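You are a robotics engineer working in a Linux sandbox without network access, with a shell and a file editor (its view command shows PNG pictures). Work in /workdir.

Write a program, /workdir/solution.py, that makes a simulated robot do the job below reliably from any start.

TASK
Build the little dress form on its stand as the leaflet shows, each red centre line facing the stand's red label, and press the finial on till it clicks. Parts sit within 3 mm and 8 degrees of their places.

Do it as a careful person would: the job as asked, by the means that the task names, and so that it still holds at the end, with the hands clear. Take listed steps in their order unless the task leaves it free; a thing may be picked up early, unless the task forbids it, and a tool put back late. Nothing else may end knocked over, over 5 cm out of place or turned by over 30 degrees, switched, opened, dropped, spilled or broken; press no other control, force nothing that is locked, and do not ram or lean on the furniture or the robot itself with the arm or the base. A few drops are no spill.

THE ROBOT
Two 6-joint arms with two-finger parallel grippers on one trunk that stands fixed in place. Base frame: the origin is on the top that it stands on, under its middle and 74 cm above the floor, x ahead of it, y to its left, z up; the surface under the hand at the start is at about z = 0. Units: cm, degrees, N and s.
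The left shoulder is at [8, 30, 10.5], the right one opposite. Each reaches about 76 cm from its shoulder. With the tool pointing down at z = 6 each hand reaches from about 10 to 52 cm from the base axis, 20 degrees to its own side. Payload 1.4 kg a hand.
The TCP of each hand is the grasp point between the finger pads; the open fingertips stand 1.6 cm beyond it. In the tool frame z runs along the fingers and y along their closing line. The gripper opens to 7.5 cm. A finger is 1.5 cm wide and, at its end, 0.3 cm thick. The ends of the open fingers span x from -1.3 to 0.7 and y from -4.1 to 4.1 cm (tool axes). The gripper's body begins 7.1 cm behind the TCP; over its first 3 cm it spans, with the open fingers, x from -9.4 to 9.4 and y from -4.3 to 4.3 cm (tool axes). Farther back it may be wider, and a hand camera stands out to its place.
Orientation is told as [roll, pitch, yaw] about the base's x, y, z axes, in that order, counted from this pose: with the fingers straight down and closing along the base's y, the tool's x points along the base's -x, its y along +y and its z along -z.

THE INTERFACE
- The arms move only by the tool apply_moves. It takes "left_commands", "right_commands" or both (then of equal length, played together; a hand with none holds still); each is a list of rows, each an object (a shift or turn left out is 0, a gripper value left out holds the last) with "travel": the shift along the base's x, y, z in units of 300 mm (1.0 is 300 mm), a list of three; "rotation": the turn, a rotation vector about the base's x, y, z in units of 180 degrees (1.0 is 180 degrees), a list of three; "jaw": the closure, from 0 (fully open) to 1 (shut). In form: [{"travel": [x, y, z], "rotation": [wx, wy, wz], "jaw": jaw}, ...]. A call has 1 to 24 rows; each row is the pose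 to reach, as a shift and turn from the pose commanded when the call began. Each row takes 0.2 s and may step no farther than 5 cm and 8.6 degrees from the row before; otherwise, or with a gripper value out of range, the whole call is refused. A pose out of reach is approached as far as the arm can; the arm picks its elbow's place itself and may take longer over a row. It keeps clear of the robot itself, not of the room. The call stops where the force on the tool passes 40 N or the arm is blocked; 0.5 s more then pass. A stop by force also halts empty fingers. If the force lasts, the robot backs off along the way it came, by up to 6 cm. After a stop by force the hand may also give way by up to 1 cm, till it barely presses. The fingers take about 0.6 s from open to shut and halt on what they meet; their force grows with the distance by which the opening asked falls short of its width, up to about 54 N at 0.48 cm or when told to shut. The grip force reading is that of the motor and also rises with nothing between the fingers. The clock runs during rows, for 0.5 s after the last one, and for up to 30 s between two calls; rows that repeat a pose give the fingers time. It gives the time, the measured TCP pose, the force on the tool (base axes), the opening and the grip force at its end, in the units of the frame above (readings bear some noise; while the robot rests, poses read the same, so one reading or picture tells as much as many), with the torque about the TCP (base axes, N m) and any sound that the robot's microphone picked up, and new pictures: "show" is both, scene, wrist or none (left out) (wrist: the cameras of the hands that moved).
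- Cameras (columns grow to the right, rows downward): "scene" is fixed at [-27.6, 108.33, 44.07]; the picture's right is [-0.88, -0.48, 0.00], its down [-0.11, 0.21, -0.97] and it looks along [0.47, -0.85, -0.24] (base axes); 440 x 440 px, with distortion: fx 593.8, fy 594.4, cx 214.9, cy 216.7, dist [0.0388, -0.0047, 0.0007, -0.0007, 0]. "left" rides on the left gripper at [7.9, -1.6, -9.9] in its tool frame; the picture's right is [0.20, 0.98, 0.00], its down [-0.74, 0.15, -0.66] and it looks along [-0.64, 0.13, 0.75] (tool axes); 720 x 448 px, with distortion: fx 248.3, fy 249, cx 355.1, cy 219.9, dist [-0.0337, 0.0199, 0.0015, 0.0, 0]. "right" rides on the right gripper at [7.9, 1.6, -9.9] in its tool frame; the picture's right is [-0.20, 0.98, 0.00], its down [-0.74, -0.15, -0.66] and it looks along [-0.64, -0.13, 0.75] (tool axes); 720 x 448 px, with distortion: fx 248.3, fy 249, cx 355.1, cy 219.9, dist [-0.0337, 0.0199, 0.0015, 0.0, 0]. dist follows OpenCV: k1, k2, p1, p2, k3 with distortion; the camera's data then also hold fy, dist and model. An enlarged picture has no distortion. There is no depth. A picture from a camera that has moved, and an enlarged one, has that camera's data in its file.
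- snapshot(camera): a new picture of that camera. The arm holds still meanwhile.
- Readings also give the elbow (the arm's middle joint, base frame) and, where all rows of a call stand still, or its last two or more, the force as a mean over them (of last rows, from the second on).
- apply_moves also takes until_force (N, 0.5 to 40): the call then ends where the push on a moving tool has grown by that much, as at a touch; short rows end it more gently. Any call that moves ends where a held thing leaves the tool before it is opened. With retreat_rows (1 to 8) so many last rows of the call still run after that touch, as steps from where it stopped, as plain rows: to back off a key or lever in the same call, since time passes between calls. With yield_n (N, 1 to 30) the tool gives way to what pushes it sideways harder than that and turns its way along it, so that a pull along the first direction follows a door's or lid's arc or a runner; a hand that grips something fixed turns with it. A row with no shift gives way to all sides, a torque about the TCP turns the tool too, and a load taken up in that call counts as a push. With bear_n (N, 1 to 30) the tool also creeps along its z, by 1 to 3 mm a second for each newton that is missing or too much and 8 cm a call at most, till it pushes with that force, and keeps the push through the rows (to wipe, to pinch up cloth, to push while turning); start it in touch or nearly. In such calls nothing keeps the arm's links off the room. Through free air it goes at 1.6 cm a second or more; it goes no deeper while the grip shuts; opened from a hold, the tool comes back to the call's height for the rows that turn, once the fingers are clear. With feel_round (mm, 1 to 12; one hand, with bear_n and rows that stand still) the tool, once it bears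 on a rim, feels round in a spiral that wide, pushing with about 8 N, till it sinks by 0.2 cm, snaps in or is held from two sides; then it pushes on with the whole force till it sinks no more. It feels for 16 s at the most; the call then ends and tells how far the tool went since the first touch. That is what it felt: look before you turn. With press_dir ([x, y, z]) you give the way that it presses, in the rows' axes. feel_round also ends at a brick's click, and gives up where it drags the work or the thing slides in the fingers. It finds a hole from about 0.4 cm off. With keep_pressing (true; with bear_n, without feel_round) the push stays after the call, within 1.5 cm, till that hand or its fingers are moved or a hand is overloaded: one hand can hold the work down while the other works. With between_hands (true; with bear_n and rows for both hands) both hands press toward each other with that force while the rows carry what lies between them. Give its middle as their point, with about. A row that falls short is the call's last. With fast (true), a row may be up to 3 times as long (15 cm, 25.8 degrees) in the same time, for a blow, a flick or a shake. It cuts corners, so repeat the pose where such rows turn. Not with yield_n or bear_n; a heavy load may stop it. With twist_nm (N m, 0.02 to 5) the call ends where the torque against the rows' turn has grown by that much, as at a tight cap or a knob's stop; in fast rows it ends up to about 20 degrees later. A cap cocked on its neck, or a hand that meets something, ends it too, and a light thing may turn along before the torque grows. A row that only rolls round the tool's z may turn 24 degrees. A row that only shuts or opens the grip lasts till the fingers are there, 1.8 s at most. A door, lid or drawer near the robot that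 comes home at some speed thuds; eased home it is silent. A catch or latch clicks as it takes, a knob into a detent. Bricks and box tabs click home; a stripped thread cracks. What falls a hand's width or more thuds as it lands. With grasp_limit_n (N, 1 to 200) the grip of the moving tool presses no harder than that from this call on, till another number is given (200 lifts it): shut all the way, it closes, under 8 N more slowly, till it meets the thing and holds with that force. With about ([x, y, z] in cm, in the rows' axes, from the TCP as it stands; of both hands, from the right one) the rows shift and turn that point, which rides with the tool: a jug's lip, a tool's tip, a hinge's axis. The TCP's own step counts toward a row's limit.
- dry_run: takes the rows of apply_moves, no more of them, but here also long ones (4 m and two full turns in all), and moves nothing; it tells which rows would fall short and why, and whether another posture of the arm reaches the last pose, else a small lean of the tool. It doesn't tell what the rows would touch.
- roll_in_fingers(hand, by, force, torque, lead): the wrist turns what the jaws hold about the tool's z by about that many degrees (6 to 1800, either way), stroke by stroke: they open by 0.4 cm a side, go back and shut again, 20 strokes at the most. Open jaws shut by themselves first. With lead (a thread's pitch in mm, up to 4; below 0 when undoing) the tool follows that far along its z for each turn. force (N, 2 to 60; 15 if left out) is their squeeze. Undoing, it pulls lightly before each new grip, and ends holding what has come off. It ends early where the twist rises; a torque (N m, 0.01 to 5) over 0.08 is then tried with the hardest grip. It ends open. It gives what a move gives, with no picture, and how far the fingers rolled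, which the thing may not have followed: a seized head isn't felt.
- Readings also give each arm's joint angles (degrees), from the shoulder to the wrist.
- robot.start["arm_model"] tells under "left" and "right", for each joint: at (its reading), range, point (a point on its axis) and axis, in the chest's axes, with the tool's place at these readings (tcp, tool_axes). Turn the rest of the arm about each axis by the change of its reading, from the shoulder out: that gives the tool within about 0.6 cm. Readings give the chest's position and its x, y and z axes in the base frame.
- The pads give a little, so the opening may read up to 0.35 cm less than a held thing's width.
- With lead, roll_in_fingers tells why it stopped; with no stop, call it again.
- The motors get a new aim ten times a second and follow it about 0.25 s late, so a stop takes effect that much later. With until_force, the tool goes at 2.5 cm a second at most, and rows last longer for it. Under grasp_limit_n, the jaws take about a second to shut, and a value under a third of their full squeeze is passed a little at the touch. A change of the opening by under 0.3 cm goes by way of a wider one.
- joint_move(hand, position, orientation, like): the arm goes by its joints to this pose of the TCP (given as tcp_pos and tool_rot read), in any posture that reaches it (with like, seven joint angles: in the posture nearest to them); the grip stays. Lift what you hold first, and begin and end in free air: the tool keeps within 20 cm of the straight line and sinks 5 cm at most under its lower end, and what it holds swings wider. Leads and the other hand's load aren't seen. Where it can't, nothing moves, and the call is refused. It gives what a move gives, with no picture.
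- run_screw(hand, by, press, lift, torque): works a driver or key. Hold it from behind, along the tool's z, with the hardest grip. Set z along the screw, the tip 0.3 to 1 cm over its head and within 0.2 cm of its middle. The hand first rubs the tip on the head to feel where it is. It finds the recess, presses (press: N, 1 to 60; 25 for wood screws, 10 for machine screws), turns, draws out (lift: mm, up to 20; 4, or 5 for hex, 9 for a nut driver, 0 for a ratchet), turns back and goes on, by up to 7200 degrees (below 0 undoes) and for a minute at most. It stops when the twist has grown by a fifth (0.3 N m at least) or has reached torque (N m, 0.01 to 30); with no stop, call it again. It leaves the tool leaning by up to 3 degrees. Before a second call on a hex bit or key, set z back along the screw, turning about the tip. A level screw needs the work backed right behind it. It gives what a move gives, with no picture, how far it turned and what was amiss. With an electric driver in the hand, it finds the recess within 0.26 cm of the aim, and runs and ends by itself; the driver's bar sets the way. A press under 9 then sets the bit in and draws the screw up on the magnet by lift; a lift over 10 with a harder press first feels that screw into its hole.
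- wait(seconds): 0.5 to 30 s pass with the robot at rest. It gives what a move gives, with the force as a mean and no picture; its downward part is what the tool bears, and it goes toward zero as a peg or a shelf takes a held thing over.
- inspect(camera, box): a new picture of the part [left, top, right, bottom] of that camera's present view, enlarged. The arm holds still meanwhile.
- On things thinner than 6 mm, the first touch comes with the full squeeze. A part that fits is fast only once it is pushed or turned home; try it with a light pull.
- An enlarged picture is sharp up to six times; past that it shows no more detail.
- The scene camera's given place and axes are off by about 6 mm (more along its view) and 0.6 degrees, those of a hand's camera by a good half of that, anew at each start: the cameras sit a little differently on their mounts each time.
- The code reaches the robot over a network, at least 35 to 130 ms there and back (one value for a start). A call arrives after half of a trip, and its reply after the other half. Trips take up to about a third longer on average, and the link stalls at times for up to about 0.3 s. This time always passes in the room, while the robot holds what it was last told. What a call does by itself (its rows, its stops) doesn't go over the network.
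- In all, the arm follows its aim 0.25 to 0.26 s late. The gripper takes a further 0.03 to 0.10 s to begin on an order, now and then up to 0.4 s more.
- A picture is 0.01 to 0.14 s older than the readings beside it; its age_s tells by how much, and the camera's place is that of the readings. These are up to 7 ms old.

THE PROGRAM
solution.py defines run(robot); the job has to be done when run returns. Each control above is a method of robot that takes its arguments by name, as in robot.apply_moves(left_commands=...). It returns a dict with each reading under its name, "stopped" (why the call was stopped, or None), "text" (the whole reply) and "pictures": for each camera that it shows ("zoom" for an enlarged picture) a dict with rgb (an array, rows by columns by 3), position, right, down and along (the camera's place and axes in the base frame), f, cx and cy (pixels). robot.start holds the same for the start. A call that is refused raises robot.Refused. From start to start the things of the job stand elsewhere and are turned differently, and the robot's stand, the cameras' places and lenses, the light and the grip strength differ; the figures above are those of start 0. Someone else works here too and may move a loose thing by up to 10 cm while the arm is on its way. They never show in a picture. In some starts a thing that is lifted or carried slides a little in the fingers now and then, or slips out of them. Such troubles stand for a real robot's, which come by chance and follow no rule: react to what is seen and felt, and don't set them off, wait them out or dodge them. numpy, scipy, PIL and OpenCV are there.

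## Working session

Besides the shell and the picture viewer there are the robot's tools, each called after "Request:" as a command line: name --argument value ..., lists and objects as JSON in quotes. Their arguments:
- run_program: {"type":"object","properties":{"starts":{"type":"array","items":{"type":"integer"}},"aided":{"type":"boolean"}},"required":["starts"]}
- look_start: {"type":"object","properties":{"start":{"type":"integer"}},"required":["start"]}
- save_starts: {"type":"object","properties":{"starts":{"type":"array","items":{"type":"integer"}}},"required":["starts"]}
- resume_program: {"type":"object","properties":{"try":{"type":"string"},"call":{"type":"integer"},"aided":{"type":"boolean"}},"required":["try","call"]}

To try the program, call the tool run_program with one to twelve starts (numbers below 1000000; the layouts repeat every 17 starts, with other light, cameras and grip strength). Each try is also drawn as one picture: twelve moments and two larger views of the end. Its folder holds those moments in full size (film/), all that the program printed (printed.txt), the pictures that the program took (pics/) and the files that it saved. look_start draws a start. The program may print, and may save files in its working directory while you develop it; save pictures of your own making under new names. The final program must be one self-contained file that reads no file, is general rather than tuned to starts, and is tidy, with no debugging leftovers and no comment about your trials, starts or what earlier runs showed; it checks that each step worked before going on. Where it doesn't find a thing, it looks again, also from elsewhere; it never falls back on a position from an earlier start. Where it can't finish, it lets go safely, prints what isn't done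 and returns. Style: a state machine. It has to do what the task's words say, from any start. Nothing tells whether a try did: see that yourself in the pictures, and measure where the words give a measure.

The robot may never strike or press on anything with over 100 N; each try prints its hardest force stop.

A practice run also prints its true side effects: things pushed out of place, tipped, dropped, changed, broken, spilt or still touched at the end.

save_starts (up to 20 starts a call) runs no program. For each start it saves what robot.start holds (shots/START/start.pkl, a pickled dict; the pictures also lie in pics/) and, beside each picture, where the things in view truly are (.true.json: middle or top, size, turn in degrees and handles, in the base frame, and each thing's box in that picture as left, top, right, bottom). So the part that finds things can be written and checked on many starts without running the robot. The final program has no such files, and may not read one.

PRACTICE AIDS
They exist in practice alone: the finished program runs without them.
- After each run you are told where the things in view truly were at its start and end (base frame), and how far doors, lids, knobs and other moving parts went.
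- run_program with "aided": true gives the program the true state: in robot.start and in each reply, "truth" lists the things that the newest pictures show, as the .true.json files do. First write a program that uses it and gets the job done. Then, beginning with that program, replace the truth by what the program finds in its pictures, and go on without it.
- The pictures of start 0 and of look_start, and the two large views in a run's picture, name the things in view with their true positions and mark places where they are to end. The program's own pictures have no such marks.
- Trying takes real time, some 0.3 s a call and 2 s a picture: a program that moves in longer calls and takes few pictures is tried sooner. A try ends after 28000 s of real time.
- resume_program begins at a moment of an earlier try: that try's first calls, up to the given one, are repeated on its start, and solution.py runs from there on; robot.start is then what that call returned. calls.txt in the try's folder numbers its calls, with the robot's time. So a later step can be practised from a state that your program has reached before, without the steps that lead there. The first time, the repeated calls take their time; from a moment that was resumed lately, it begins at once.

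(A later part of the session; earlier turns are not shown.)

```bash
cd /workdir; sed -n 150,204p src/b_view.py; sed -n 1,12p src/c_shape.py; cat src/e_fit.py
```

```text
        for w in itertools.product(angles, repeat=3):
            if np.linalg.norm(w) > np.radians(turn) + 1e-6:
                continue
            R = spin(w) @ self.guess[:3, :3]
            D = C @ R.T
            slope = (D[np.arange(len(D)), axis] / np.maximum(-D[:, 2], 0.01)).astype('f4')
            phase = (2 * np.pi / GRID * heights).astype('f4')[:, None] * slope
            groups = np.c_[axis == 0, axis == 1].astype('f4')
            sums = np.cos(phase) @ groups + 1j * (np.sin(phase) @ groups)
            best = np.abs(sums).sum(1).argmax()
            xy = self.CORNER - np.angle(sums[best]) * GRID / (2 * np.pi)
            found.append((np.abs(sums[best]).sum(), pose([*xy, heights[best] + BOARD_TOP], R)))
        return [T for _, T in sorted(found, key=lambda item: -item[0])[:count]]

    def pick_square(self, T, doubt):
        """Settles by how many squares the pose is off, from the board's border and the guess; None if unsure."""
        T = shifted(T, np.r_[GRID * np.round((self.guess[:2, 3] - T[:2, 3]) / GRID), 0])
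        rays, normals = self.border
        edge, marks = ground_points(rays, T), ground_points(self.C, T)[np.abs(self.misses(T)[0]) < 0.6]
        steps = GRID * np.arange(-5, 6)
        for a in (0, 1):
            on_line = edge[np.abs(normals @ T[1 - a, :3]) < 0.06, a]
            votes = [(np.abs(np.abs(on_line + s) - BOARD_HALF[a]) < 0.7).sum()
                     - (np.abs(marks[:, a] + s) > BOARD_HALF[a] - GRID + 0.3).sum()
                     - 6 * (T[a, 3] + s - self.guess[a, 3]) ** 2 / doubt[3 + a, 3 + a] for s in steps]
            if max(votes) - sorted(votes)[-2] < 25:
                return None
            T[a, 3] += steps[np.argmax(votes)]
        return T


def locate_on_board(lens, guess, doubt, board):
    """The camera's true pose and its covariance, or None where the grid doesn't show well enough."""
    marks = board_marks(lens)
    if marks is None:
        return None
    axes = np.kron(np.eye(2), board[:3, :3])
    doubt = axes.T @ doubt @ axes
    turn = np.degrees(np.sqrt(np.diag(doubt)[:3].max()))
    grid = GridFit(lens, marks, inverse(board) @ guess, 1 + 2 * turn)
    if len(grid.C) < 200 or min((grid.axis == 0).sum(), (grid.axis == 1).sum()) < 40:
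        return None
    T, covariance, share = grid.refine(grid.guess)
    if share < 0.8:
        starts = grid.search(int(np.clip(np.ceil(2.5 * turn), 2, 10)), np.clip(2 * turn, 0.6, 2.4))
        T, covariance, share = max((grid.refine(start) for start in starts), key=lambda fit: fit[2])
    T = grid.pick_square(T, doubt) if share >= 0.8 else None
    if T is None:
        return None
    covariance = covariance * 0.6
    off = difference(T, grid.guess)
    if off @ np.linalg.solve(doubt + covariance, off) > 400:
        return None
    return board @ T, axes @ covariance @ axes.T


# ---------------------------------------------------------------- shapes

CLOTH, WOOD, METAL, DARK, RED, BLACK, SHINY = range(7)
STEP = 0.12


def along_line(a, b):
    n = max(1, int(round(np.linalg.norm(np.subtract(b, a)) / STEP)))
    return np.array(a, float) + np.outer((np.arange(n) + 0.5) / n, np.subtract(b, a))



# ---------------------------------------------------------------- fitting outlines to pictures

def spread(turn, shift):
    """Covariance of a pose from standard deviations in degrees and cm."""
    return np.diag(np.r_[np.radians(np.broadcast_to(turn, 3)), np.broadcast_to(shift, 3)] ** 2)


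class Thing:
    """A shape at a pose that is known to within a covariance."""

    def __init__(self, kind, shape, at, doubt=None):
        self.kind, self.shape, self.pose, self.doubt = kind, shape, at, doubt

    @property
    def middle(self):
        return carry(self.pose, self.shape.middle)

    def moved(self, at, doubt=None):
        return Thing(self.kind, self.shape, at, doubt)

    def hides(self, P, eye):
        back = inverse(self.pose)
        return self.shape.hides(carry(back, P), carry(back, eye))

    def gap(self, P):
        return self.shape.gap(carry(inverse(self.pose), P))


class Balls:
    """Spheres that stand for the robot's links and mast."""

    def __init__(self, balls):
        self.centres, self.radii = balls[:, :3], balls[:, 3] - 1.0

    def hides(self, P, eye):
        length = np.linalg.norm(P - eye, axis=1)[:, None]
        along = (P - eye) @ (self.centres - eye).T / length
        aside = ((self.centres - eye) ** 2).sum(1) - along ** 2
        return ((along > 0) & (along < length) & (aside < self.radii ** 2)).any(1)


class Shot:
    """A picture, the pose of its camera, and what of the robot stood in the way: its own hand and other screens."""

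    def __init__(self, lens, at, doubt, hand=None, screens=()):
        self.lens, self.pose, self.doubt = lens, at, doubt
        self.hand, self.screens = hand, list(screens)
        self.motors, self.located = None, False

    @property
    def eye(self):
        return self.pose[:3, 3]

    def project(self, P):
        C = (P - self.eye) @ self.pose[:3, :3]
        return np.where(C[..., 2:] > 1.0, self.lens.pixels(C), -1e4)

    def sees(self, P, others=()):
        seen = self.lens.shows(self.project(P), 4)
        for screen in [*([self.hand.moved(self.pose @ self.hand.pose)] if self.hand else []), *self.screens, *others]:
            if seen.any():
                seen[seen] = ~screen.hides(P[seen], self.eye)
        return seen

    def outline(self, thing, others=()):
        P, N, paint, rim = thing.shape.outline(carry(inverse(thing.pose), self.eye))
        P, N = carry(thing.pose, P), N @ thing.pose[:3, :3].T
        seen = self.sees(P, [other for other in others if other is not thing])
        return P[seen], N[seen], paint[seen], rim[seen]


class Trace:
    """The edges that a picture shows near the outline of one thing."""

    def __init__(self, shot, thing, outline, reach):
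        self.shot, self.thing = shot, thing
        self.P, self.N, self.paint, self.rim = outline
        uv = shot.project(self.P)
        across = (shot.project(self.P + 0.01 * self.N) - uv) / 0.01
        scale = np.linalg.norm(across, axis=1)
        across /= scale[:, None]
        step = 1 if reach * np.median(scale) < 18 else 2 if reach * np.median(scale) < 40 else 4
        half = int(np.clip(reach * np.median(scale) / step, 2, 20)) + 3
        line = uv[:, None] + (np.arange(-half, half + 1) * step)[:, None] * across[:, None]
        aside = (across[:, ::-1] * [-1, 1])[:, None] * 1.5 * step
        before, middle, after = (sample(shot.lens.tones(0.8 * step), line + k * aside) for k in (-1, 0, 1))
        strength = self.strength((before + middle + after) / 3, np.abs(after - before).mean(-1) / 3)
        left, peak, right = strength[:, :-2], strength[:, 1:-1], strength[:, 2:]
        best = np.argsort(-np.where((peak >= left) & (peak > right), peak, -1), axis=1)[:, :3]
        left, peak, right = (np.take_along_axis(a, best, 1) for a in (left, peak, right))
        nudge = np.clip(0.5 * (left - right) / np.minimum(left + right - 2 * peak, -1e-6), -0.5, 0.5)
        self.pixel = step / scale
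        self.offsets = (best + nudge - (half - 3)) * self.pixel[:, None]
        self.weights = np.where((peak >= left) & (peak > right), peak.clip(0) ** 2 / (peak ** 2 + 0.03 ** 2), 0)
        self.weights *= 0.6 + 0.4 * peak.clip(1e-6) / peak[:, :1].clip(1e-6)

    def strength(self, profile, lengthwise):
        """How much each step of a profile looks like the edge of that paint."""
        slope = (profile[:, 3:-1] - profile[:, 1:-3]) / 2
        light = slope.mean(-1)
        general = np.sqrt(light ** 2 + (slope[..., 0] - slope[..., 2]) ** 2 + 2 * (slope[..., 0] - slope[..., 1]) ** 2)
        warmth = profile[:, :-4, 0] - profile[:, :-4, 2]
        warm = (self.rim & (self.paint <= WOOD))[:, None]
        general *= np.where(warm, np.clip((warmth - 0.08) / 0.12, 0, 1), 1)
        paint = self.paint[:, None]
        strength = np.select([paint == RED, paint == BLACK, paint == SHINY],
                             [1.5 * (slope[..., 1] - slope[..., 0]), light * self.rim[:, None],
                              np.where(light < 0, 1, 0.25) * general], general)
        return strength - 0.7 * lengthwise[:, 2:-2]

    def slopes(self, about):
        return np.c_[np.cross(self.P - about.pose[:3, 3], self.N), self.N]

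    def pull(self, moved, width):
        """Where the edges draw each point, and how surely."""
        width = np.maximum(width, 0.8 * self.pixel)[:, None]
        w = self.weights / (1 + ((self.offsets - moved[:, None]) / width) ** 2) ** 3
        total = w.sum(1)
        return (w * self.offsets).sum(1) / (total + 1e-9), total / (total + 0.15) / (0.04 ** 2 + self.pixel ** 2)

    def support(self):
        """For each point, how clearly an edge lies right there."""
        return (self.weights * (np.abs(self.offsets) < np.maximum(0.05, 1.1 * self.pixel)[:, None])).max(1)


def trace_all(things, shots, others, reach):
    outlines = ((shot, thing, shot.outline(thing, [*things, *others])) for shot in shots for thing in things)
    return [Trace(*item, reach) for item in outlines if len(item[2][0]) >= 8]


def fit(things, shots, others=(), reaches=(0.5, 0.2, 0.1), cameras=True):
    """Moves things, and within their doubt the cameras, until the outlines lie on the pictures' edges."""
    nodes = list(things) + (list(shots) if cameras else [])
    slot = {id(node): slice(6 * i, 6 * i + 6) for i, node in enumerate(nodes)}
    starts = [node.pose for node in nodes]
    prior = np.zeros((6 * len(nodes),) * 2)
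    for node in nodes:
        prior[slot[id(node)], slot[id(node)]] = np.linalg.inv(node.doubt)
    H, traces = prior, []
    for reach in reaches:
        traces = trace_all(things, shots, others, reach)
        if not traces:
            break
        blocks = []
        for trace in traces:
            J = np.zeros((len(trace.P), len(prior)))
            J[:, slot[id(trace.thing)]] = trace.slopes(trace.thing)
            if cameras:
                J[:, slot[id(trace.shot)]] = -trace.slopes(trace.shot)
            blocks.append(J)
        J = np.concatenate(blocks)
        back = prior @ np.concatenate([difference(start, node.pose) for start, node in zip(starts, nodes)])
        step = np.zeros(len(prior))
        for width in reach * np.array([1.2, 1, 0.8, 0.65, 0.5, 0.4, 0.3, 0.3]):
            goal, weight = map(np.concatenate, zip(*(trace.pull(block @ step, width) for trace, block in zip(traces, blocks))))
            H = (J.T * weight) @ J + prior
            step = np.linalg.solve(H, (J.T * weight) @ goal + back)
        for node in nodes:
            node.pose = nudged(node.pose, step[slot[id(node)]])
    covariance = np.linalg.inv(H)
    for thing in things:
        thing.doubt = covariance[slot[id(thing)], slot[id(thing)]]


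def support(thing, shots, others=()):
    """The share of the thing's outline that the pictures bear out, and the number of points seen."""
    values = [trace.support() for trace in trace_all([thing], shots, others, 0.1)]
    return (np.concatenate(values).mean(), sum(map(len, values))) if values else (0.0, 0)
```

```bash
cd /workdir; cat src/f_room.py src/g_rig.py
```

```text
# ---------------------------------------------------------------- keeping clear of things

TRAVEL_MARGIN = 1.6
WORK_MARGIN = 0.4
OVER_PARTS = 8.8
LEVERS = np.array([60.0, 60, 50, 30, 25, 14])
MAST = np.array([[0, 0, 2.5, 5.6], [0, 0, 8.5, 4.4]] + [[-0.36 * h, 0, 11 + h, 2.4] for h in range(0, 60, 3)])


def link_balls(joints):
    """Spheres that cover an arm from its foot to the wrist."""
    shoulder, elbow, wrist, knuckle, motor = joints
    centres = [np.linspace(shoulder * [1, 1, 0.4], shoulder, 2), np.linspace(shoulder, elbow, 8)[1:],
               np.linspace(elbow, wrist, 8)[1:], [knuckle, motor]]
    return np.c_[np.concatenate(centres), [5.5] * 2 + [5.2] + [5] * 6 + [5] * 2 + [3.8] * 5 + [4.2] * 2]


def foot_gap(hand, P):
    """How far points are from the space that the robot keeps clear round an arm's foot plate and turret."""
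    local = np.abs(P - TURRET * [1, SIDE[hand], 0])
    beyond = local - [2.7, 10.1, 4.2]
    plate = np.linalg.norm(beyond.clip(0), axis=1) + beyond.max(1).clip(None, 0) - 1
    return np.minimum(plate, np.maximum(np.hypot(local[:, 0], local[:, 1]) - 6.15, local[:, 2] - 8.9))


class Posture:
    """An arm at some joint angles, with its load, as an obstacle."""

    def __init__(self, hand, q, gap, load=None):
        T, joints = forward(hand, q)
        self.balls = link_balls(joints)
        self.things = [Thing('gripper', gripper_shape(hand, round(gap, 1)), T)] + ([load.moved(T @ load.pose)] if load else [])


def cruising(hand, q, gap, load):
    """Joint angles that lift the hand and its load straight up over all loose parts, leaning it no more than needed."""
    T = forward(hand, q)[0]
    skin = gripper_shape(hand, round(gap, 1)).skin[::3]
    if load is not None:
        skin = np.r_[skin, carry(load.pose, load.shape.skin[::3])]
    for lean in range(0, 60, 5):
        leaning = pose(T[:3, 3], rz(-SIDE[hand] * q[0]) @ ry(-lean) @ rz(SIDE[hand] * q[0]) @ T[:3, :3])
        rise = OVER_PARTS + TRAVEL_MARGIN + 0.6 - carry(leaning, skin)[:, 2].min()
        if rise < 0.3 and lean == 0:
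            break
        raised = joints_for(hand, shifted(leaning, rise * EZ))
        if joint_room(raised) > 5:
            return raised
    return q


def backing_off(q, room):
    """Steps out of a tight place, each in the direction that gains most room."""
    steps = np.degrees(np.diag(1.6 / LEVERS))
    for _ in range(4):
        if room(q) > TRAVEL_MARGIN + 1:
            return
        slope = np.array([room(q + 0.3 * step) - room(q - 0.3 * step) for step in steps])
        q = np.clip(q + unit(slope) @ steps, JOINT_LOW + 3, JOINT_HIGH - 3)
        yield q


def drawn_in(q):
    """The arm drawn back towards its foot, by halves and in full."""
    back = np.r_[min(q[0], 55), -22, 96, 66, 90, q[5]]
    return [(q + back) / 2, back]


def way_is_free(a, b, margins, room):
    """Whether the straight way in joint space keeps the margin, or near its ends what room there is."""
    length = np.linalg.norm(np.radians(b - a) * LEVERS)
    done = 0.0
    while done < length:
        margin = min(TRAVEL_MARGIN, margins[0] + 0.1 * done, margins[1] + 0.1 * (length - done))
        spare = room(a + (b - a) * done / length) - margin
        if spare < 0:
            return False
        done += np.clip(spare, 0.8, 3.0)
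    return True


class Room:
    """The board, the things on the table, how high those may be that aren't found yet, and where the arms stand."""

    def __init__(self):
        self.board = None
        self.things = []
        self.unseen = 11.0
        self.arms = {}
        self.random = np.random.default_rng(1)

    def inside_board(self, P):
        """How far within the board's border the points lie."""
        return (BOARD_HALF - np.abs((P - self.board[:3, 3]) @ self.board[:3, :2])).min(-1)

    def floor(self, P):
        return np.where(self.inside_board(P) > -0.15, BOARD_TOP, 0.0)

    def leaflet_gap(self, P):
        """Distance to the slope of the leaflet that stands behind the board."""
        behind = (P - self.board[:3, 3]) @ self.board[:3, 0] - BOARD_HALF[0] - 1.0
        return np.maximum(0.9 * (0.45 * P[:, 2] - behind), P[:, 2] - 28)

    def table_cells(self, centre, radius, step):
        """A grid of places round the centre at which a part could stand."""
        steps = np.arange(-radius, radius + 0.01, step)
        cells = np.array(list(itertools.product(centre[0] + steps, centre[1] + steps, [0])))
        cells[:, 2] = self.floor(cells)
        feet = cdist(cells[:, :2], TURRET[:2] * [[0, 0], [1, 1], [1, -1]]).min(1)
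        free = (feet > 6) & (cells[:, 0] > -2) & (np.abs(cells[:, 1]) < 60) & (self.leaflet_gap(cells) > 0.5)
        return cells[free & (np.linalg.norm(cells[:, :2] - centre[:2], axis=1) <= radius)]

    def clearance(self, hand, q, gap, load=None, above=0.0, ignore=(), other=None, enough=4.0):
        """The least room around an arm at joint angles q and around its load, which are to stay above a height."""
        own = Posture(hand, q, gap, load)
        balls, movers = own.balls, own.things
        skins = [carry(mover.pose, mover.shape.skin[::3]) for mover in movers]
        gaps = [(skin[:, 2] - self.floor(skin)).min() + spare for skin, spare in zip(skins, (0.35, 0.5))]
        gaps += [(balls[2:, 2] - balls[2:, 3]).min() - 1, (balls[-2, :3] - balls[1, :3]) @ rz(-SIDE[hand] * q[0])[:, 0] - 2]
        skin = np.concatenate(skins)
        gaps += [skin[:, 2].min() - max(above, self.unseen) + 0.5, self.leaflet_gap(skin).min() - 0.3,
                 (self.leaflet_gap(balls[:, :3]) - balls[:, 3]).min() - 1]
        other = other or self.arms[OTHER[hand]]
        fixed = np.r_[MAST, other.balls + [0, 0, 0, 2]]
        near = np.r_[fixed, balls[1:7] - [0, 0, 0, 1.6]]
        gaps += [(cdist(skin, near[:, :3]) - near[:, 3]).min() - 0.4, foot_gap(hand, skins[0]).min() - 0.1,
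                 (cdist(balls[2:, :3], fixed[:, :3]) - balls[2:, 3:] - fixed[:, 3]).min()]
        for thing in [*self.things, *other.things]:
            if min(gaps) < 0:
                break
            if thing in ignore:
                continue
            middle, spare = thing.middle, 2.0 * (thing in other.things)
            close = np.linalg.norm(balls[:, :3] - middle, axis=1) - balls[:, 3] < thing.shape.radius + enough
            close[:2] = False
            near = [m for m in movers if np.linalg.norm(m.middle - middle) < m.shape.radius + thing.shape.radius + enough]
            if close.any() or near:
                points = carry(thing.pose, thing.shape.skin)
                gaps += [mover.gap(points).min() - spare for mover in near]
                gaps += [(cdist(points[::3], balls[close, :3]) - balls[close, 3]).min() - 0.5 - spare] if close.any() else []
        return min(gaps)

    def route(self, hand, start, goal, gap, load=None, effort=3):
        """Joint waypoints from start to goal, where possible higher than any loose part; None if there is no way."""
        if np.isnan(goal).any() or self.clearance(hand, goal, gap, load) < 0:
            return None
        stops = [start, cruising(hand, start, gap, load), cruising(hand, goal, gap, load), goal]
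        if apart(forward(hand, start)[0], forward(hand, goal)[0])[0] > 5:
            ways = [self.search(hand, a, b, lambda q: self.clearance(hand, q, gap, load, above), load, min(effort, tries))
                    for a, b, above, tries in zip(stops, stops[1:], (0, OVER_PARTS, 0), (0, 2, 0))]
            if all(ways):
                return [start] + [q for way in ways for q in way[1:]]
        return self.search(hand, start, goal, lambda q: self.clearance(hand, q, gap, load), load, effort)

    def search(self, hand, start, goal, room, load, effort):
        """A lazy roadmap search in joint space."""
        def lean(q):
            return 0 if load is None else lean_of(forward(hand, q)[0] @ load.pose)

        nodes, margins = [start, goal], [min(TRAVEL_MARGIN, room(q) - 0.25) for q in (start, goal)]
        if margins[1] < -0.25:
            return None
        most_lean = max(lean(start), lean(goal)) + 50
        known = {}
        for size in (0, 25, 60, 120)[:effort + 1]:
            if size == 25:
                ways_out = [q for end in (start, goal) for q in [*backing_off(end, room), *drawn_in(end)]]
                nodes += [q for q in ways_out if room(q) > 0.3 and lean(q) < most_lean]
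                margins += [min(TRAVEL_MARGIN, room(q) - 0.25) for q in nodes[2:]]
            for _ in range(12 * size):
                if len(nodes) >= size:
                    break
                q = start + (goal - start) * np.clip(self.random.uniform(-0.3, 1.3), 0, 1)
                scatter = self.random.normal(size=6) * [12, 12, 12, 10, 6, 6] + [0, -14, 0, 0, 0, 0]
                q = q + scatter * self.random.uniform(0.3, 1 + size / 80)
                q = np.clip(q, JOINT_LOW + 8, np.minimum(JOINT_HIGH - 8, [150, 90, 160, 90, 170, 110]))
                if q[2] > 40 and lean(q) < most_lean and room(q) > TRAVEL_MARGIN + 0.5:
                    nodes.append(q)
                    margins.append(TRAVEL_MARGIN)
            cost = cdist(*[np.array(nodes) * [1, 1, 1, 0.6, 0.5, 0.3]] * 2) + 6
            for _ in range(1 + 3 * size):
                for (i, j), free in known.items():
                    cost[i, j] = cost[j, i] = cost[i, j] * free
                before = dijkstra(cost, indices=1, return_predecessors=True)[1]
                if before[0] < 0:
                    break
                path = [0]
                while path[-1] != 1:
                    path.append(before[path[-1]])
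                for i, j in zip(path, path[1:]):
                    if (i, j) not in known:
                        known[i, j] = way_is_free(nodes[i], nodes[j], (margins[i], margins[j]), room)
                    if not known[i, j]:
                        break
                else:
                    return [nodes[i] for i in path]
        return None

# ---------------------------------------------------------------- driving the robot

FULL_GAP = 7.5


class Trouble(Exception):
    """A step didn't work out."""


def parked(hand):
    return pose([22, SIDE[hand] * 47, 24], aim(SIDE[hand] * 20, 30))


def between(A, B, step):
    """Poses along the straight line from A to B."""
    distance, angle = apart(B, A)
    count = int(max(distance / step, angle / (2.4 * step))) + 1
    return [nudged(A, difference(B, A) * i / count) for i in range(count + 1)]


class Arm:
    """One arm with its hand and camera. Poses given to it are true poses, not motor readings."""

    def __init__(self, rig, hand):
        self.rig, self.hand, self.room = rig, hand, rig.room
        picture = rig.robot.start['pictures'][hand]
        self.model = ArmModel(hand, inverse(self.reading) @ stated_pose(picture))
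        self.cast = self.colour_cast(Lens(picture))
        self.load = self.anchor = None

    @property
    def other(self):
        return self.rig.arms[OTHER[self.hand]]

    @property
    def reading(self):
        turn = Rotation.from_euler('xyz', self.rig.readings[self.hand + '_tool_rot'], degrees=True)
        return pose(self.rig.readings[self.hand + '_tcp_pos'], turn.as_matrix() @ FINGERS_DOWN)

    @property
    def motors(self):
        return joints_for(self.hand, self.reading, 9)

    @property
    def gap(self):
        return self.rig.readings[self.hand + '_finger_gap']

    @property
    def force(self):
        return np.array(self.rig.readings[self.hand + '_force'])

    @property
    def tool(self):
        return self.model.tool(self.motors)

    def carried(self):
        return self.load.moved(self.tool @ self.load.pose)

    def has_dropped(self):
        return self.load is not None and self.gap < 0.3

    def posture(self, T):
        return Posture(self.hand, joints_for(self.hand, T, 9), self.gap, self.load)

    def can_reach(self, T, spare=3.0):
        return joint_room(joints_for(self.hand, T)) > -6 and joint_room(self.model.joints(T)) > spare

    def reading_for(self, T):
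        q = self.model.joints(T)
        if np.isnan(q).any():
            raise Trouble('a pose is out of reach')
        return forward(self.hand, q)[0]

    def call(self, rows, **options):
        reply = self.rig.note(self.rig.robot.apply_moves(**{self.hand + '_commands': rows}, **options))
        return reply.get('stopped')

    def play(self, poses, **options):
        """Runs the motors through the poses, the first being the present one; tells why it stopped short."""
        for first in range(0, len(poses) - 1, 24):
            steps = [difference(T, poses[first]) for T in poses[first + 1:first + 25]]
            rows = [{'travel': (d[3:] / 30).tolist(), 'rotation': (d[:3] / np.pi).tolist()} for d in steps]
            stopped = self.call(rows, **options)
            if stopped:
                return stopped
        return None

    def slide(self, T, step=1.5, **options):
        return self.play(between(self.reading, self.reading_for(T), step), **options)

    def settle(self, T, tolerance, **options):
        """Closes in on a nearby pose until the readings agree with it."""
        for _ in range(3):
            distance, angle = apart(self.tool, T)
            if distance < tolerance and angle < 8 * tolerance or self.slide(T, 0.5, **options) or self.force[2] > 8:
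                return

    def raise_by(self, height):
        if height > 0.2 and self.can_reach(lifted(self.tool, height), 0):
            self.slide(lifted(self.tool, height), 0.6)

    def follow(self, waypoints):
        """Goes along joint waypoints at an even pace, with a soft start and end."""
        fine = [forward(self.hand, a + (b - a) * t)[0] for a, b in zip(waypoints, waypoints[1:])
                for t in np.linspace(0, 1, int(np.abs(b - a).max() / 0.7) + 2)[1:]]
        steps = [apart(a, b) for a, b in zip(fine, fine[1:])]
        length = np.cumsum([0] + [max(distance, angle / 1.9) for distance, angle in steps])
        pace, marks = 2.6 if self.load else 3.3, [0.0]
        while marks[-1] < length[-1]:
            marks.append(marks[-1] + min(pace, 0.8 + 0.6 * marks[-1], 0.6 + 0.4 * (length[-1] - marks[-1])))
        poses = [self.reading]
        for i in np.minimum(np.searchsorted(length, marks[1:] or [0]), len(fine) - 1):
            poses += between(poses[-1], self.reading_for(fine[i]), 3.5)[1:]
        return self.play(poses)

    def travel(self, T, effort=3):
        """Goes round everything to the pose; False where there is no way."""
        self.rig.update_room()
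        start, goal = joints_for(self.hand, self.tool, 9), joints_for(self.hand, T)
        waypoints = self.room.route(self.hand, start, goal, self.gap, self.load, effort)
        if waypoints is None:
            return False
        stopped = self.follow(waypoints)
        if stopped or apart(self.tool, T)[0] > 2.5:
            raise Trouble(f'the {self.hand} arm was held up on its way ({stopped})')
        return True

    def climb(self):
        """Goes up over all loose parts."""
        return self.travel(forward(self.hand, cruising(self.hand, joints_for(self.hand, self.tool, 9), self.gap, self.load))[0], 1)

    def open_to(self, gap, **options):
        self.call([{'jaw': float(np.clip(1 - gap / FULL_GAP, 0, 1))}] * 3, **options)

    def screen(self, own):
        return Thing('gripper', gripper_shape(self.hand, round(self.gap, 1), 0.12, not own), self.tool)

    def shot_of(self, lens, at, doubt):
        links = [arm.posture(arm.tool).balls for arm in (self, self.other)]
        screens = [self.other.screen(False), Balls(np.concatenate([MAST, links[0][:9], links[1]]))]
        shot = Shot(lens, at, doubt, self.screen(True).moved(inverse(self.model.eye)), screens)
        shot.motors = self.motors
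        return shot

    def colour_cast(self, lens):
        """How the camera tints the neutral grey of the fingers."""
        points = Shape(finger_blocks(self.gap, FINGER[1:4], -0.25)).skin
        tones = np.median(sample(lens.tones(2.0), lens.pixels(carry(inverse(self.model.mount), points))), 0)
        return tones - tones.mean()

    def find_fingers(self, lens):
        """Measures where the camera truly sits, from the outline of the fingers."""
        fingers = Thing('fingers', Shape(finger_blocks(self.gap, FINGER[:3])), np.eye(4), spread(0.01, 0.001))
        shot = Shot(lens, self.model.mount, spread(0.35, 0.35))
        fit([fingers], [shot], reaches=(1.2, 0.6, 0.3, 0.15))
        if support(fingers, [shot])[0] > 0.45:
            self.model.eye = shot.pose
            return True
        return False

    def snapshot(self, picture=None):
        """A whole picture, which is also the anchor for enlarged ones."""
        picture = picture or self.rig.note(self.rig.robot.snapshot(camera=self.hand))['pictures'][self.hand]
        shot = self.shot_of(Lens(picture, self.cast), self.model.camera(self.motors), self.model.doubt(self.motors))
        if self.room.board is not None:
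            self.locate(shot)
        self.anchor = copy.copy(shot)
        return shot

    def locate(self, shot):
        """Places the camera of a whole picture; where that shows the grid, it also improves the calibration."""
        at, doubt = self.model.camera(shot.motors), self.model.doubt(shot.motors)
        located = locate_on_board(shot.lens, at, doubt, self.room.board)
        if located:
            self.model.learn(shot.motors, *located)
            gain = doubt @ np.linalg.inv(doubt + located[1])
            at, doubt = nudged(at, gain @ difference(located[0], at)), doubt - gain @ doubt + spread(0.03, 0.01)
        shot.pose, shot.doubt, shot.located = at, doubt, bool(located)

    def camera(self):
        """The camera's present pose and its covariance, carried on from the last picture where that is near."""
        q, anchor = self.motors, self.anchor
        away = np.abs(q - anchor.motors).max()
        if away > 8:
            return self.model.camera(q), self.model.doubt(q)
        return (nudged(self.model.camera(q), difference(anchor.pose, self.model.camera(anchor.motors))),
                anchor.doubt + spread(min(0.1, 0.3 * away), min(0.045, 0.15 * away)))

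    def error_in(self, shot):
        """What takes a pose as this camera's picture has it to the pose as the arm's readings would have it."""
        return self.tool @ self.model.eye @ inverse(shot.pose)

    def zoom(self, points):
        """An enlarged picture that takes in the points."""
        lens = self.anchor.lens
        uv = np.clip(lens.pixels(carry(inverse(self.camera()[0]), points)), 0, lens.size)
        half = lens.size / 2 * np.clip(((uv.max(0) - uv.min(0) + 16) / lens.size).max(), 1 / 6, 0.9)
        centre = np.clip((uv.max(0) + uv.min(0)) / 2, half, lens.size - half)
        corners = [int(v) for v in (*(centre - half), *(centre + half))]
        picture = self.rig.note(self.rig.robot.inspect(camera=self.hand, box=corners))['pictures']['zoom']
        return self.shot_of(Lens(picture, self.cast), *self.camera())


class Rig:
    """The robot with its latest readings."""

    def __init__(self, robot):
        self.robot = robot
        self.readings = dict(robot.start)
        self.heard = ''
        self.room = Room()
        self.arms = {hand: Arm(self, hand) for hand in HANDS}

    @property
    def holder(self):
        return next((arm for arm in self.arms.values() if arm.load), None)

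    def note(self, reply):
        self.readings.update(reply)
        self.heard += f" {reply.get('heard') or ''}".rstrip()
        if any(arm.has_dropped() for arm in self.arms.values()):
            raise Trouble('the part has left the fingers')
        return reply

    def pause(self, seconds=0.5):
        self.note(self.robot.wait(seconds=seconds))

    def update_room(self):
        for hand, arm in self.arms.items():
            self.room.arms[hand] = arm.posture(arm.tool)

    def park(self, arm):
        """Takes an empty hand out of the way, if need be after the other one."""
        def go(mover):
            return mover.load or apart(mover.tool, parked(mover.hand))[0] < 3 or mover.travel(parked(mover.hand))

        if not (go(arm) or go(arm.other) and go(arm)):
            raise Trouble(f'the {arm.hand} arm finds no way out')

    def recentre(self, shots):
        """Moves the board, and all that was measured on it, so that the fingers are on the whole where they are read."""
        pairs = [(arm.model.tool(q), forward(arm.hand, q)[0]) for arm in self.arms.values() for q, *_ in arm.model.sightings]
        true, read = (np.array(poses)[:, :2, 3] @ [1, 1j] for poses in zip(*pairs))
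        turn = np.angle(np.vdot(true - true.mean(), read - read.mean()))
        shift = read.mean() - true.mean() * np.exp(1j * turn)
        T = pose([shift.real, shift.imag, 0], spin(turn * EZ))
        self.room.board = T @ self.room.board
        for arm in self.arms.values():
            arm.model.rebase(T)
        for shot in [*shots, *(arm.anchor for arm in self.arms.values())]:
            shot.pose = T @ shot.pose
```

```bash
cd /workdir; cat src/h_plan.py src/i_scout.py
```

```text
# ---------------------------------------------------------------- the leaflet's steps

SQUARE, ROUND = range(0, 360, 90), range(0, 360, 15)


class Joint:
    """How a part sits on another: its seat there, the height over the seat at which it enters, and its mouth."""

    def __init__(self, base, seat, entry, mouth=(0, 0, 0), turns=(0,)):
        self.base, self.seat, self.entry = base, seat, entry
        self.mouth, self.turns = np.array(mouth, float), turns
        self.hover = entry + 1.8 + (mouth[2] if mouth[0] == 0 else 0)

    def seats(self, base):
        return [base @ self.seat @ pose(R=rz(turn)) for turn in self.turns]

    def nearest_turn(self, base, at):
        turn = yaw_of(inverse(base @ self.seat) @ at)
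        return turn if self.turns is ROUND else min(self.turns, key=lambda option: abs(wrap(option - turn)))

    def nearest_seat(self, base, at):
        return base @ self.seat @ pose(R=rz(self.nearest_turn(base, at)))

    def facing_front(self, base, at):
        """The same pose of a symmetric part, told with its front towards the front of the form."""
        return at @ pose(R=rz(-self.nearest_turn(base, at)))

    def offset(self, base, at):
        """How far the mouth is off sideways and over its seat, and by what angle the part is off."""
        seat = self.nearest_seat(base, at)
        miss = carry(inverse(seat) @ at, self.mouth) - self.mouth
        return np.hypot(*miss[:2]), miss[2], apart(at, seat)[1]


STEPS = {
    'pole': Joint('stand', pose([0, 0, 1.39]), 2.56, turns=SQUARE),
    'cage': Joint('pole', pose([0, 0, 4.6]), 2.76, (0, 0, 2.26), (0, 180)),
    'hip': Joint('pole', pose([0, 0, 7.58]), 2.03),
    'waist': Joint('hip', pose([0, 0, 5.63]), 1.18),
    'bust': Joint('waist', pose([0, 0, 3.22]), 1.18),
    'first arm': Joint('bust', pose([6.37, 0, -0.63]), 1.17, (-1.7, 0, 4.63)),
    'second arm': Joint('bust', pose([-6.37, 0, -0.63], rz(180)), 1.17, (-1.7, 0, 4.63)),
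    'neck': Joint('bust', pose([0, 0, 7.25]), 1.18),
    'plate': Joint('neck', pose([0, 0, 2.41]), 1.47, turns=ROUND),
    'finial': Joint('neck', pose([0, 0, 3.21]), 0.67, turns=ROUND),
}


def kind_of(name):
    return name.split()[-1]


# ---------------------------------------------------------------- choosing grips and viewpoints

# Where the fingers may take a part: from which height up to which, and the headings in the part's frame.
HOLDS = {
    'pole': (7.2, 9.5, SQUARE), 'cage': (1.5, 2.95, (0, 180)), 'hip': (5.74, 6.78, SQUARE), 'waist': (3.35, 4.39, SQUARE),
    'bust': (7.33, 8.4, SQUARE), 'arm': (3.2, 5.4, (0, 155, 167, 180, 193, 205)), 'neck': (0.9, 2.4, ROUND),
    'plate': (0.1, 0.8, ROUND), 'finial': (1.2, 2.6, ROUND),
}
AWKWARD_HEADINGS = {'arm': ROUND, 'cage': [end + turn for end in (0, 180) for turn in (-36, -24, -12, 0, 12, 24, 36)]}
PAD = np.array([(x, 0, z) for z in np.arange(1.6, -3, -0.1) for x in np.arange(FINGER_FRONT, -0.56 - 0.9 * (1.6 - z), -0.115)])
FORM_ZONE = 14.5


def width_in(shape, grip):
    """The width of what lies between the pads, and its middle along the closing line."""
    x, y, z = carry(inverse(grip), shape.skin).T
    across = y[(x < FINGER_FRONT + 0.1) & (z < 1.6) & (x > -0.65 - 0.9 * (1.6 - z))]
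    return (np.ptp(across), (across.max() + across.min()) / 2) if len(across) else (0.0, 0.0)


@functools.cache
def grips(kind, awkward):
    """Tool poses in the part's frame that hold it, with the part's width there and what speaks against each."""
    low, high, headings = HOLDS[kind]
    reach = 0.45 if kind == 'arm' or awkward and kind == 'pole' else 0.7 if awkward and kind != 'cage' else np.inf
    found = []
    for heading in AWKWARD_HEADINGS.get(kind, headings) if awkward else headings:
        for tilt in range(-45, 91, 5) if awkward else range(-10, 61, 5):
            touch = PAD @ aim(0, tilt).T
            lowest = touch[:, 2].min()
            ahead = touch[touch[:, 2] < lowest + high - low, 0]
            at = pose(rz(heading) @ [-max(ahead.mean(), ahead.max() - reach), 0, low - lowest], aim(heading, tilt))
            askew = (kind in AWKWARD_HEADINGS) * min(3, (wrap(2 * heading) / (70 if awkward and kind == 'arm' else 30)) ** 2)
            for T in [at] + [at @ pose(R=rz(180))] * (tilt > 60):
                width, middle = width_in(SHAPES[kind], T)
                if width < FULL_GAP - 0.7:
                    found.append((T @ pose(middle * EY), width, abs(tilt - 10) / 40 + askew))
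    return [np.array(column) for column in zip(*found)]


def opening_for(width):
    return min(FULL_GAP, width + (2.2 if width < 4 else 1.3))


def is_lying(at):
    return lean_of(at) > 25


def rise_over(kind, at):
    """How far the hand goes up over a part that rests at that pose."""
    skin = SHAPES[kind].skin
    return max(3.5, np.ptp(skin @ at[2, :3]) + 1.2 if is_lying(at) else skin[:, 2].max() - HOLDS[kind][0] + 1.7)


def strain(arm, poses):
    """A rough cost of working at each of the poses; infinite where they are out of reach."""
    q = joints_for(arm.hand, poses) - arm.model.errors[:6]
    spare = joint_room(q)
    cost = np.maximum(0, 12 - spare) / 6 + np.maximum(0, 50 - q[..., 2]) / 20 + np.abs(q[..., 4] - 90) / 90
    return np.where(spare > 2, cost, np.inf)


def crowding(arm, poses, tower):
    """A rough cost of working close to the mast or to the half-built form, or of reaching past them."""
    foot = TURRET[:2] * [1, SIDE[arm.hand]]
    tip, camera, knuckle = ((poses @ point)[..., :2] for point in ([0, 0, 0, 1], [9, 0, -11, 1], [-HAND_OFFSET, 0, -HAND, 1]))
    points = np.stack([tip, camera] + [foot + (knuckle - foot) * t for t in (0.55, 0.7, 0.85, 1, 1.1)])
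    to_mast, to_tower = (np.linalg.norm(points - place, axis=-1).min(0) for place in (0, tower[:2]))
    return np.maximum(0, 12 - to_mast) / 3 + np.maximum(0, 15 - to_tower) * np.clip((tower[2] - 7) / 30, 0, 0.5)


def is_grounded(poses):
    """Whether fingertips or camera would be under the table, or the fingers would close up and down."""
    corners = np.array([[0, 0, 1.6, 1], [10, 0, -8.5, 1], [-9.8, 0, -6.2, 1]])
    return ((poses[..., 2, :] @ corners.T).min(-1) < 0) | (np.abs(poses[..., 2, 1]) > 0.37)


class Leg:
    """One pick and place."""

    def __init__(self, arm, grip, width, goal, final):
        self.arm, self.grip, self.width, self.goal, self.final = arm, grip, width, goal, final


class Planner:
    def __init__(self, rig):
        self.rig, self.room = rig, rig.room
        self.parked = {hand: Posture(hand, joints_for(hand, parked(hand)), FULL_GAP) for hand in HANDS}
        self.shunned = []

    def is_clear(self, arm, T, gap, margin=WORK_MARGIN, other=None, **details):
        """Whether the arm reaches a pose with room to spare; the other arm is taken as parked unless it is given."""
        other = other or self.parked[OTHER[arm.hand]]
        return arm.can_reach(T) and self.room.clearance(arm.hand, joints_for(arm.hand, T), gap, other=other, **details) > margin

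    def can_handle(self, arm, part, T, width, rise):
        """Whether the hand, open or shut on the part, can go straight up and down over the pose."""
        return (all(self.is_clear(arm, lifted(T, h), opening_for(width), ignore=[part]) for h in (0, rise / 2, rise))
                and all(self.is_clear(arm, lifted(T, h), width, 0.1 + 0.1 * h, ignore=[part]) for h in (0, 0.9, 1.8)))

    def shun(self, arm, T):
        """Has later plans avoid working at that pose."""
        self.shunned.append((arm, T))

    def next_leg(self, part, joint, seats, detour, keep_off):
        """The best way to a seat, or at the extra cost of a detour, to a place on the board that leads there."""
        spots, tower = self.free_spots(part, keep_off), seats[0][:3, 3]
        turns = [rz(yaw) for yaw in range(0, 360, 20)]
        stops = [pose(spot, turn) for spot in spots for turn in (turns[:1] if part.kind == 'plate' else turns)]
        for choices in self.choices(part):
            leg = self.first_leg(part, choices, seats, joint.hover, stops, detour, tower)
            if leg:
                return leg
        if is_lying(part.pose):
            rests = np.concatenate([resting(self.room, part.kind, turn @ part.pose[:3, :3], spots) for turn in turns])
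            leg = self.first_leg(part, choices, stops, rise_over(part.kind, np.eye(4)), rests, 0, tower)
            if leg:
                leg.final = False
        return leg

    def choices(self, part):
        """The sets of grips to try one after the other: the usual ones, then also the awkward ones; or the present hold."""
        usual, holder = grips(part.kind, False), self.rig.holder
        if holder:
            extra = [inverse(holder.load.pose)[None], [holder.gap], [0]]
        else:
            extra = [column[~is_grounded(part.pose @ grips(part.kind, True)[0])] for column in grips(part.kind, True)]
        widened = [np.concatenate(pair) for pair in zip(usual, extra)]
        return [widened] if holder or is_lying(part.pose) else [usual, widened]

    def first_leg(self, part, choices, goals, hover, stops, detour, tower):
        """The first leg of the cheapest way to one of the goals, straight or by one of the stops."""
        (poses, widths, dislike), holder = choices, self.rig.holder
        arms, places, first_stop = list(self.rig.arms.values()), np.array([part.pose, *goals, *stops]), 1 + len(goals)
        rises = [hover if 0 < i < first_stop else rise_over(part.kind, at) for i, at in enumerate(places)]
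        costs = np.zeros((len(places), 2, len(poses)), 'f4')
        for (i, at), (a, arm) in itertools.product(enumerate(places), enumerate(arms)):
            work = at @ poses
            effort = np.where(is_grounded(work), np.inf, np.maximum(strain(arm, work), strain(arm, lifted(work, rises[i]))))
            costs[i, a] = 2 * effort + dislike if i and at[2, 3] > 1 else effort + crowding(arm, work, tower) + dislike / 2
            for T in (T for shunner, T in self.shunned if shunner is arm):
                costs[i, a] += 5 * ((np.abs(work - T)[:, :3] / [0.25, 0.25, 0.25, 2.5]).max((1, 2)) < 1)
        if holder:
            costs[0] = np.inf
            costs[0, arms.index(holder), -1] = 0

        @functools.cache
        def works(i, a, g):
            return i == 0 and holder or self.can_handle(arms[a], part, places[i] @ poses[g], widths[g], rises[i])

        def best(table):
            return np.unravel_index(table.argmin(), table.shape)

        for _ in range(1500):
            placing, resting_costs = costs[1:first_stop].min(0), costs[first_stop:]
            staged = np.r_[(resting_costs + costs[0]).min((1, 2)) + (resting_costs + placing).min((1, 2)), np.inf]
            direct = (costs[0] + placing).min() if detour > -np.inf else np.inf
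            if min(direct, staged.min()) == np.inf:
                break
            stop = 0 if direct < np.inf and direct - detour <= staged.min() else first_stop + staged.argmin()
            last = best(costs[stop] + placing)
            visits = [(1 + costs[(slice(1, first_stop), *last)].argmin(), *last), (stop, *last)]
            if stop:
                visits += [(i, *best(costs[0] + costs[stop])) for i in (stop, 0)]
            blocked = next((visit for visit in visits[::-1] if not works(*visit)), None)
            if blocked is None:
                goal, a, g = visits[-2]
                return Leg(arms[a], poses[g], widths[g], places[goal], not stop)
            costs[blocked] = np.inf
        return None

    def free_spots(self, part, keep_off):
        """Places on the board with room round them, well away from the given ones."""
        spots = carry(self.room.board, [(x, y, BOARD_TOP) for x in np.arange(-14, 13, 5.0) for y in np.arange(-30, 31, 5.0)])
        spots = spots[cdist(spots[:, :2], np.array(keep_off)[:, :2]).min(1) > FORM_ZONE + 1]
        reach = part.shape.radius if is_lying(part.pose) else np.linalg.norm(part.shape.skin[:, :2], axis=1).max()
        points = np.concatenate([carry(thing.pose, thing.shape.skin[::4]) for thing in self.room.things if thing is not part])
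        room = np.minimum(cdist(spots[:, :2], points[:, :2]).min(1), self.room.inside_board(spots) + 3) - reach
        return spots[room >= np.clip(np.sort(room)[-15], 1.5, 4.5)]

    @staticmethod
    def views_of(arm, target, distances, tilts=(5, 20, 35, 50, 65), angles=(28, 12)):
        """Tool poses from which the camera has the target in the free part of its picture."""
        turns = np.array([aim(heading, tilt) for heading in range(-180, 180, 15) for tilt in tilts])
        poses = []
        for distance, angle in itertools.product(distances, np.radians(angles)):
            seen = carry(arm.model.eye, distance * np.array([0, -np.sin(angle), np.cos(angle)]))
            T = np.tile(np.eye(4), (len(turns), 1, 1))
            T[:, :3, :3], T[:, :3, 3] = turns, target - turns @ seen
            poses.append(T)
        return np.concatenate(poses)

    def viewpoints(self, arm, points, works, subjects):
        """Poses from which the arm sees the points well, across the view of the other, which works at the given poses."""
        target, holder = points.mean(0), arm.other
        poses = self.views_of(arm, target, (19, 22, 26, 31, 38))
        rays = (poses @ arm.model.eye)[:, :3, 3] - target
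        cost = strain(arm, poses) / 2 + np.linalg.norm(rays, axis=1) / 10
        cost += np.abs(np.degrees(np.arcsin(unit(rays)[:, 2])) - 15) / 25
        cost += np.maximum(0, np.nan_to_num(joints_for(arm.hand, poses)[:, 0]) - 55) / 20
        cost += 4 * (unit(rays[:, :2]) @ unit((carry(works[0], holder.model.eye[:3, 3]) - target)[:2])) ** 2
        screens = [thing for thing in self.room.things if thing not in subjects] + [holder.screen(False).moved(works[0])]
        others, found = [holder.posture(T) for T in works], []
        for i in np.argsort(cost)[:600]:
            if np.isinf(cost[i]) or sum(total < cost[i] for total, _ in found) >= 6:
                break
            if all(self.is_clear(arm, poses[i], arm.gap, margin, other, above=OVER_PARTS - 1)
                   for other, margin in zip(others, (TRAVEL_MARGIN + 0.4, 1.0, 1.0))):
                shot = Shot(arm.anchor.lens, poses[i] @ arm.model.eye, None, screens=[arm.screen(True).moved(poses[i])])
                found.append((cost[i] + 8 * (1 - shot.sees(points, screens).mean()), i))
        return [poses[i] for _, i in sorted(found)[:6]]

# ---------------------------------------------------------------- looking round

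def lookout(hand, turn):
    return pose([28, SIDE[hand] * 25, 21], aim(SIDE[hand] * (turn - 50), 28))


def find_board(shots):
    """A rough pose of the board, from where the pictures show blue; None if there is too little."""
    x, y = np.mgrid[-10:80, -75:76]
    cells = np.c_[x.ravel(), y.ravel(), np.full(x.size, BOARD_TOP)]
    votes = np.zeros(len(cells), 'f4')
    for shot in shots:
        seen = shot.sees(cells) & (np.linalg.norm(cells - shot.eye, axis=1) < 60)
        votes[seen] += np.where(sample(blue_in(shot.lens), shot.project(cells[seen])), 1, -1)
    around = np.stack(np.mgrid[-44:45, -44:45], -1)
    best = (400, None)
    for yaw in range(-44, 45, 2):
        outside = (np.abs(around @ rz(yaw)[:2, :2]) - BOARD_HALF).max(-1)
        kernel = np.clip(-outside, -1, 1) * (outside < 4)
        score = cv2.filter2D(np.sign(votes).reshape(x.shape), -1, kernel, borderType=cv2.BORDER_CONSTANT)
        if score.max() > best[0]:
            best = (score.max(), pose(cells[score.argmax()] * [1, 1, 0], rz(yaw)))
    return best[1]


class Scout:
    """Takes pictures of a region of the table, each from where it adds most to those there are."""

    def __init__(self, planner, centre, radius, shots=()):
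        self.planner, self.room, self.shots = planner, planner.room, list(shots)
        self.cells = self.room.table_cells(centre, radius, min(4.0, radius / 6)) + EZ
        self.seen = np.zeros((len(self.cells), 6))
        self.tried = {hand: [] for hand in HANDS}
        for shot in self.shots:
            self.count(shot)

    def worth(self, eye):
        """How well a camera there would show each cell, and from which side."""
        rays = eye - self.cells
        distance = np.linalg.norm(rays, axis=-1)
        side = (np.arctan2(rays[..., 1], rays[..., 0]) * 3 / np.pi % 6).astype(int) % 6
        return np.minimum(33 / distance, 1) ** 3 * np.clip(3 * rays[..., 2] / distance - 1, 0, 1), side

    def count(self, shot):
        worth, side = self.worth(shot.eye)
        self.seen[np.arange(len(side)), side] += worth * shot.sees(self.cells, self.room.things)

    def gain(self, eye, seen):
        worth, side = self.worth(eye)
        need = np.exp(-0.7 * self.seen.sum(1, keepdims=True) - self.seen)
        return (worth * seen * need[np.arange(len(need)), side]).mean(-1)

    def options(self, arm):
        """Tool poses, the most promising first."""
        places = itertools.product((10, 18, 26, 34, 42), SIDE[arm.hand] * np.arange(-4, 53, 8), (17, 23))
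        turns = [aim(heading, tilt) for heading in range(-180, 180, 20) for tilt in (5, 20, 35)]
        poses = np.array([pose(place, turn) for place in places for turn in turns])
        most_strain, margin = (1.2, TRAVEL_MARGIN + 1) if len(arm.model.sightings) > 3 else (0.4, 3.9)
        poses = poses[strain(arm, poses) < most_strain]
        cameras = poses @ arm.model.eye
        C = (self.cells - cameras[:, None, :3, 3]) @ cameras[:, :3, :3]
        slope = C[..., :2] / np.maximum(C[..., 2:], 0.01)
        free = (np.abs(slope) < [1.35, 0.85]).all(-1) & ((slope[..., 1] < -0.05) | (np.abs(slope[..., 0]) > 0.85))
        gains = self.gain(cameras[:, None, :3, 3], free)
        other, found = arm.other.posture(arm.other.tool), []
        for i in np.argsort(-gains)[:300]:
            if sum(gain > 0.9 * gains[i] for gain, _ in found) >= 4:
                break
            if (all(sum(apart(poses[i], T)) > 12 for T in self.tried[arm.hand])
                    and self.planner.is_clear(arm, poses[i], arm.gap, margin, other, above=OVER_PARTS + 2)):
                shot = arm.shot_of(arm.anchor.lens, cameras[i], None)
                shot.screens[1] = Balls(np.r_[MAST, other.balls, arm.posture(poses[i]).balls[:2]])
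                found.append((self.gain(shot.eye, shot.sees(self.cells, self.room.things)), i))
        return [poses[i] for _, i in sorted(found, reverse=True)[:4]]

    def look(self, arm):
        """One more picture, from where the arm can show most; None if it gets nowhere."""
        for T in self.options(arm):
            self.tried[arm.hand].append(T)
            if arm.travel(T, 1):
                self.planner.rig.pause()
                self.shots.append(arm.snapshot())
                self.count(self.shots[-1])
                return self.shots[-1]
        return None
```

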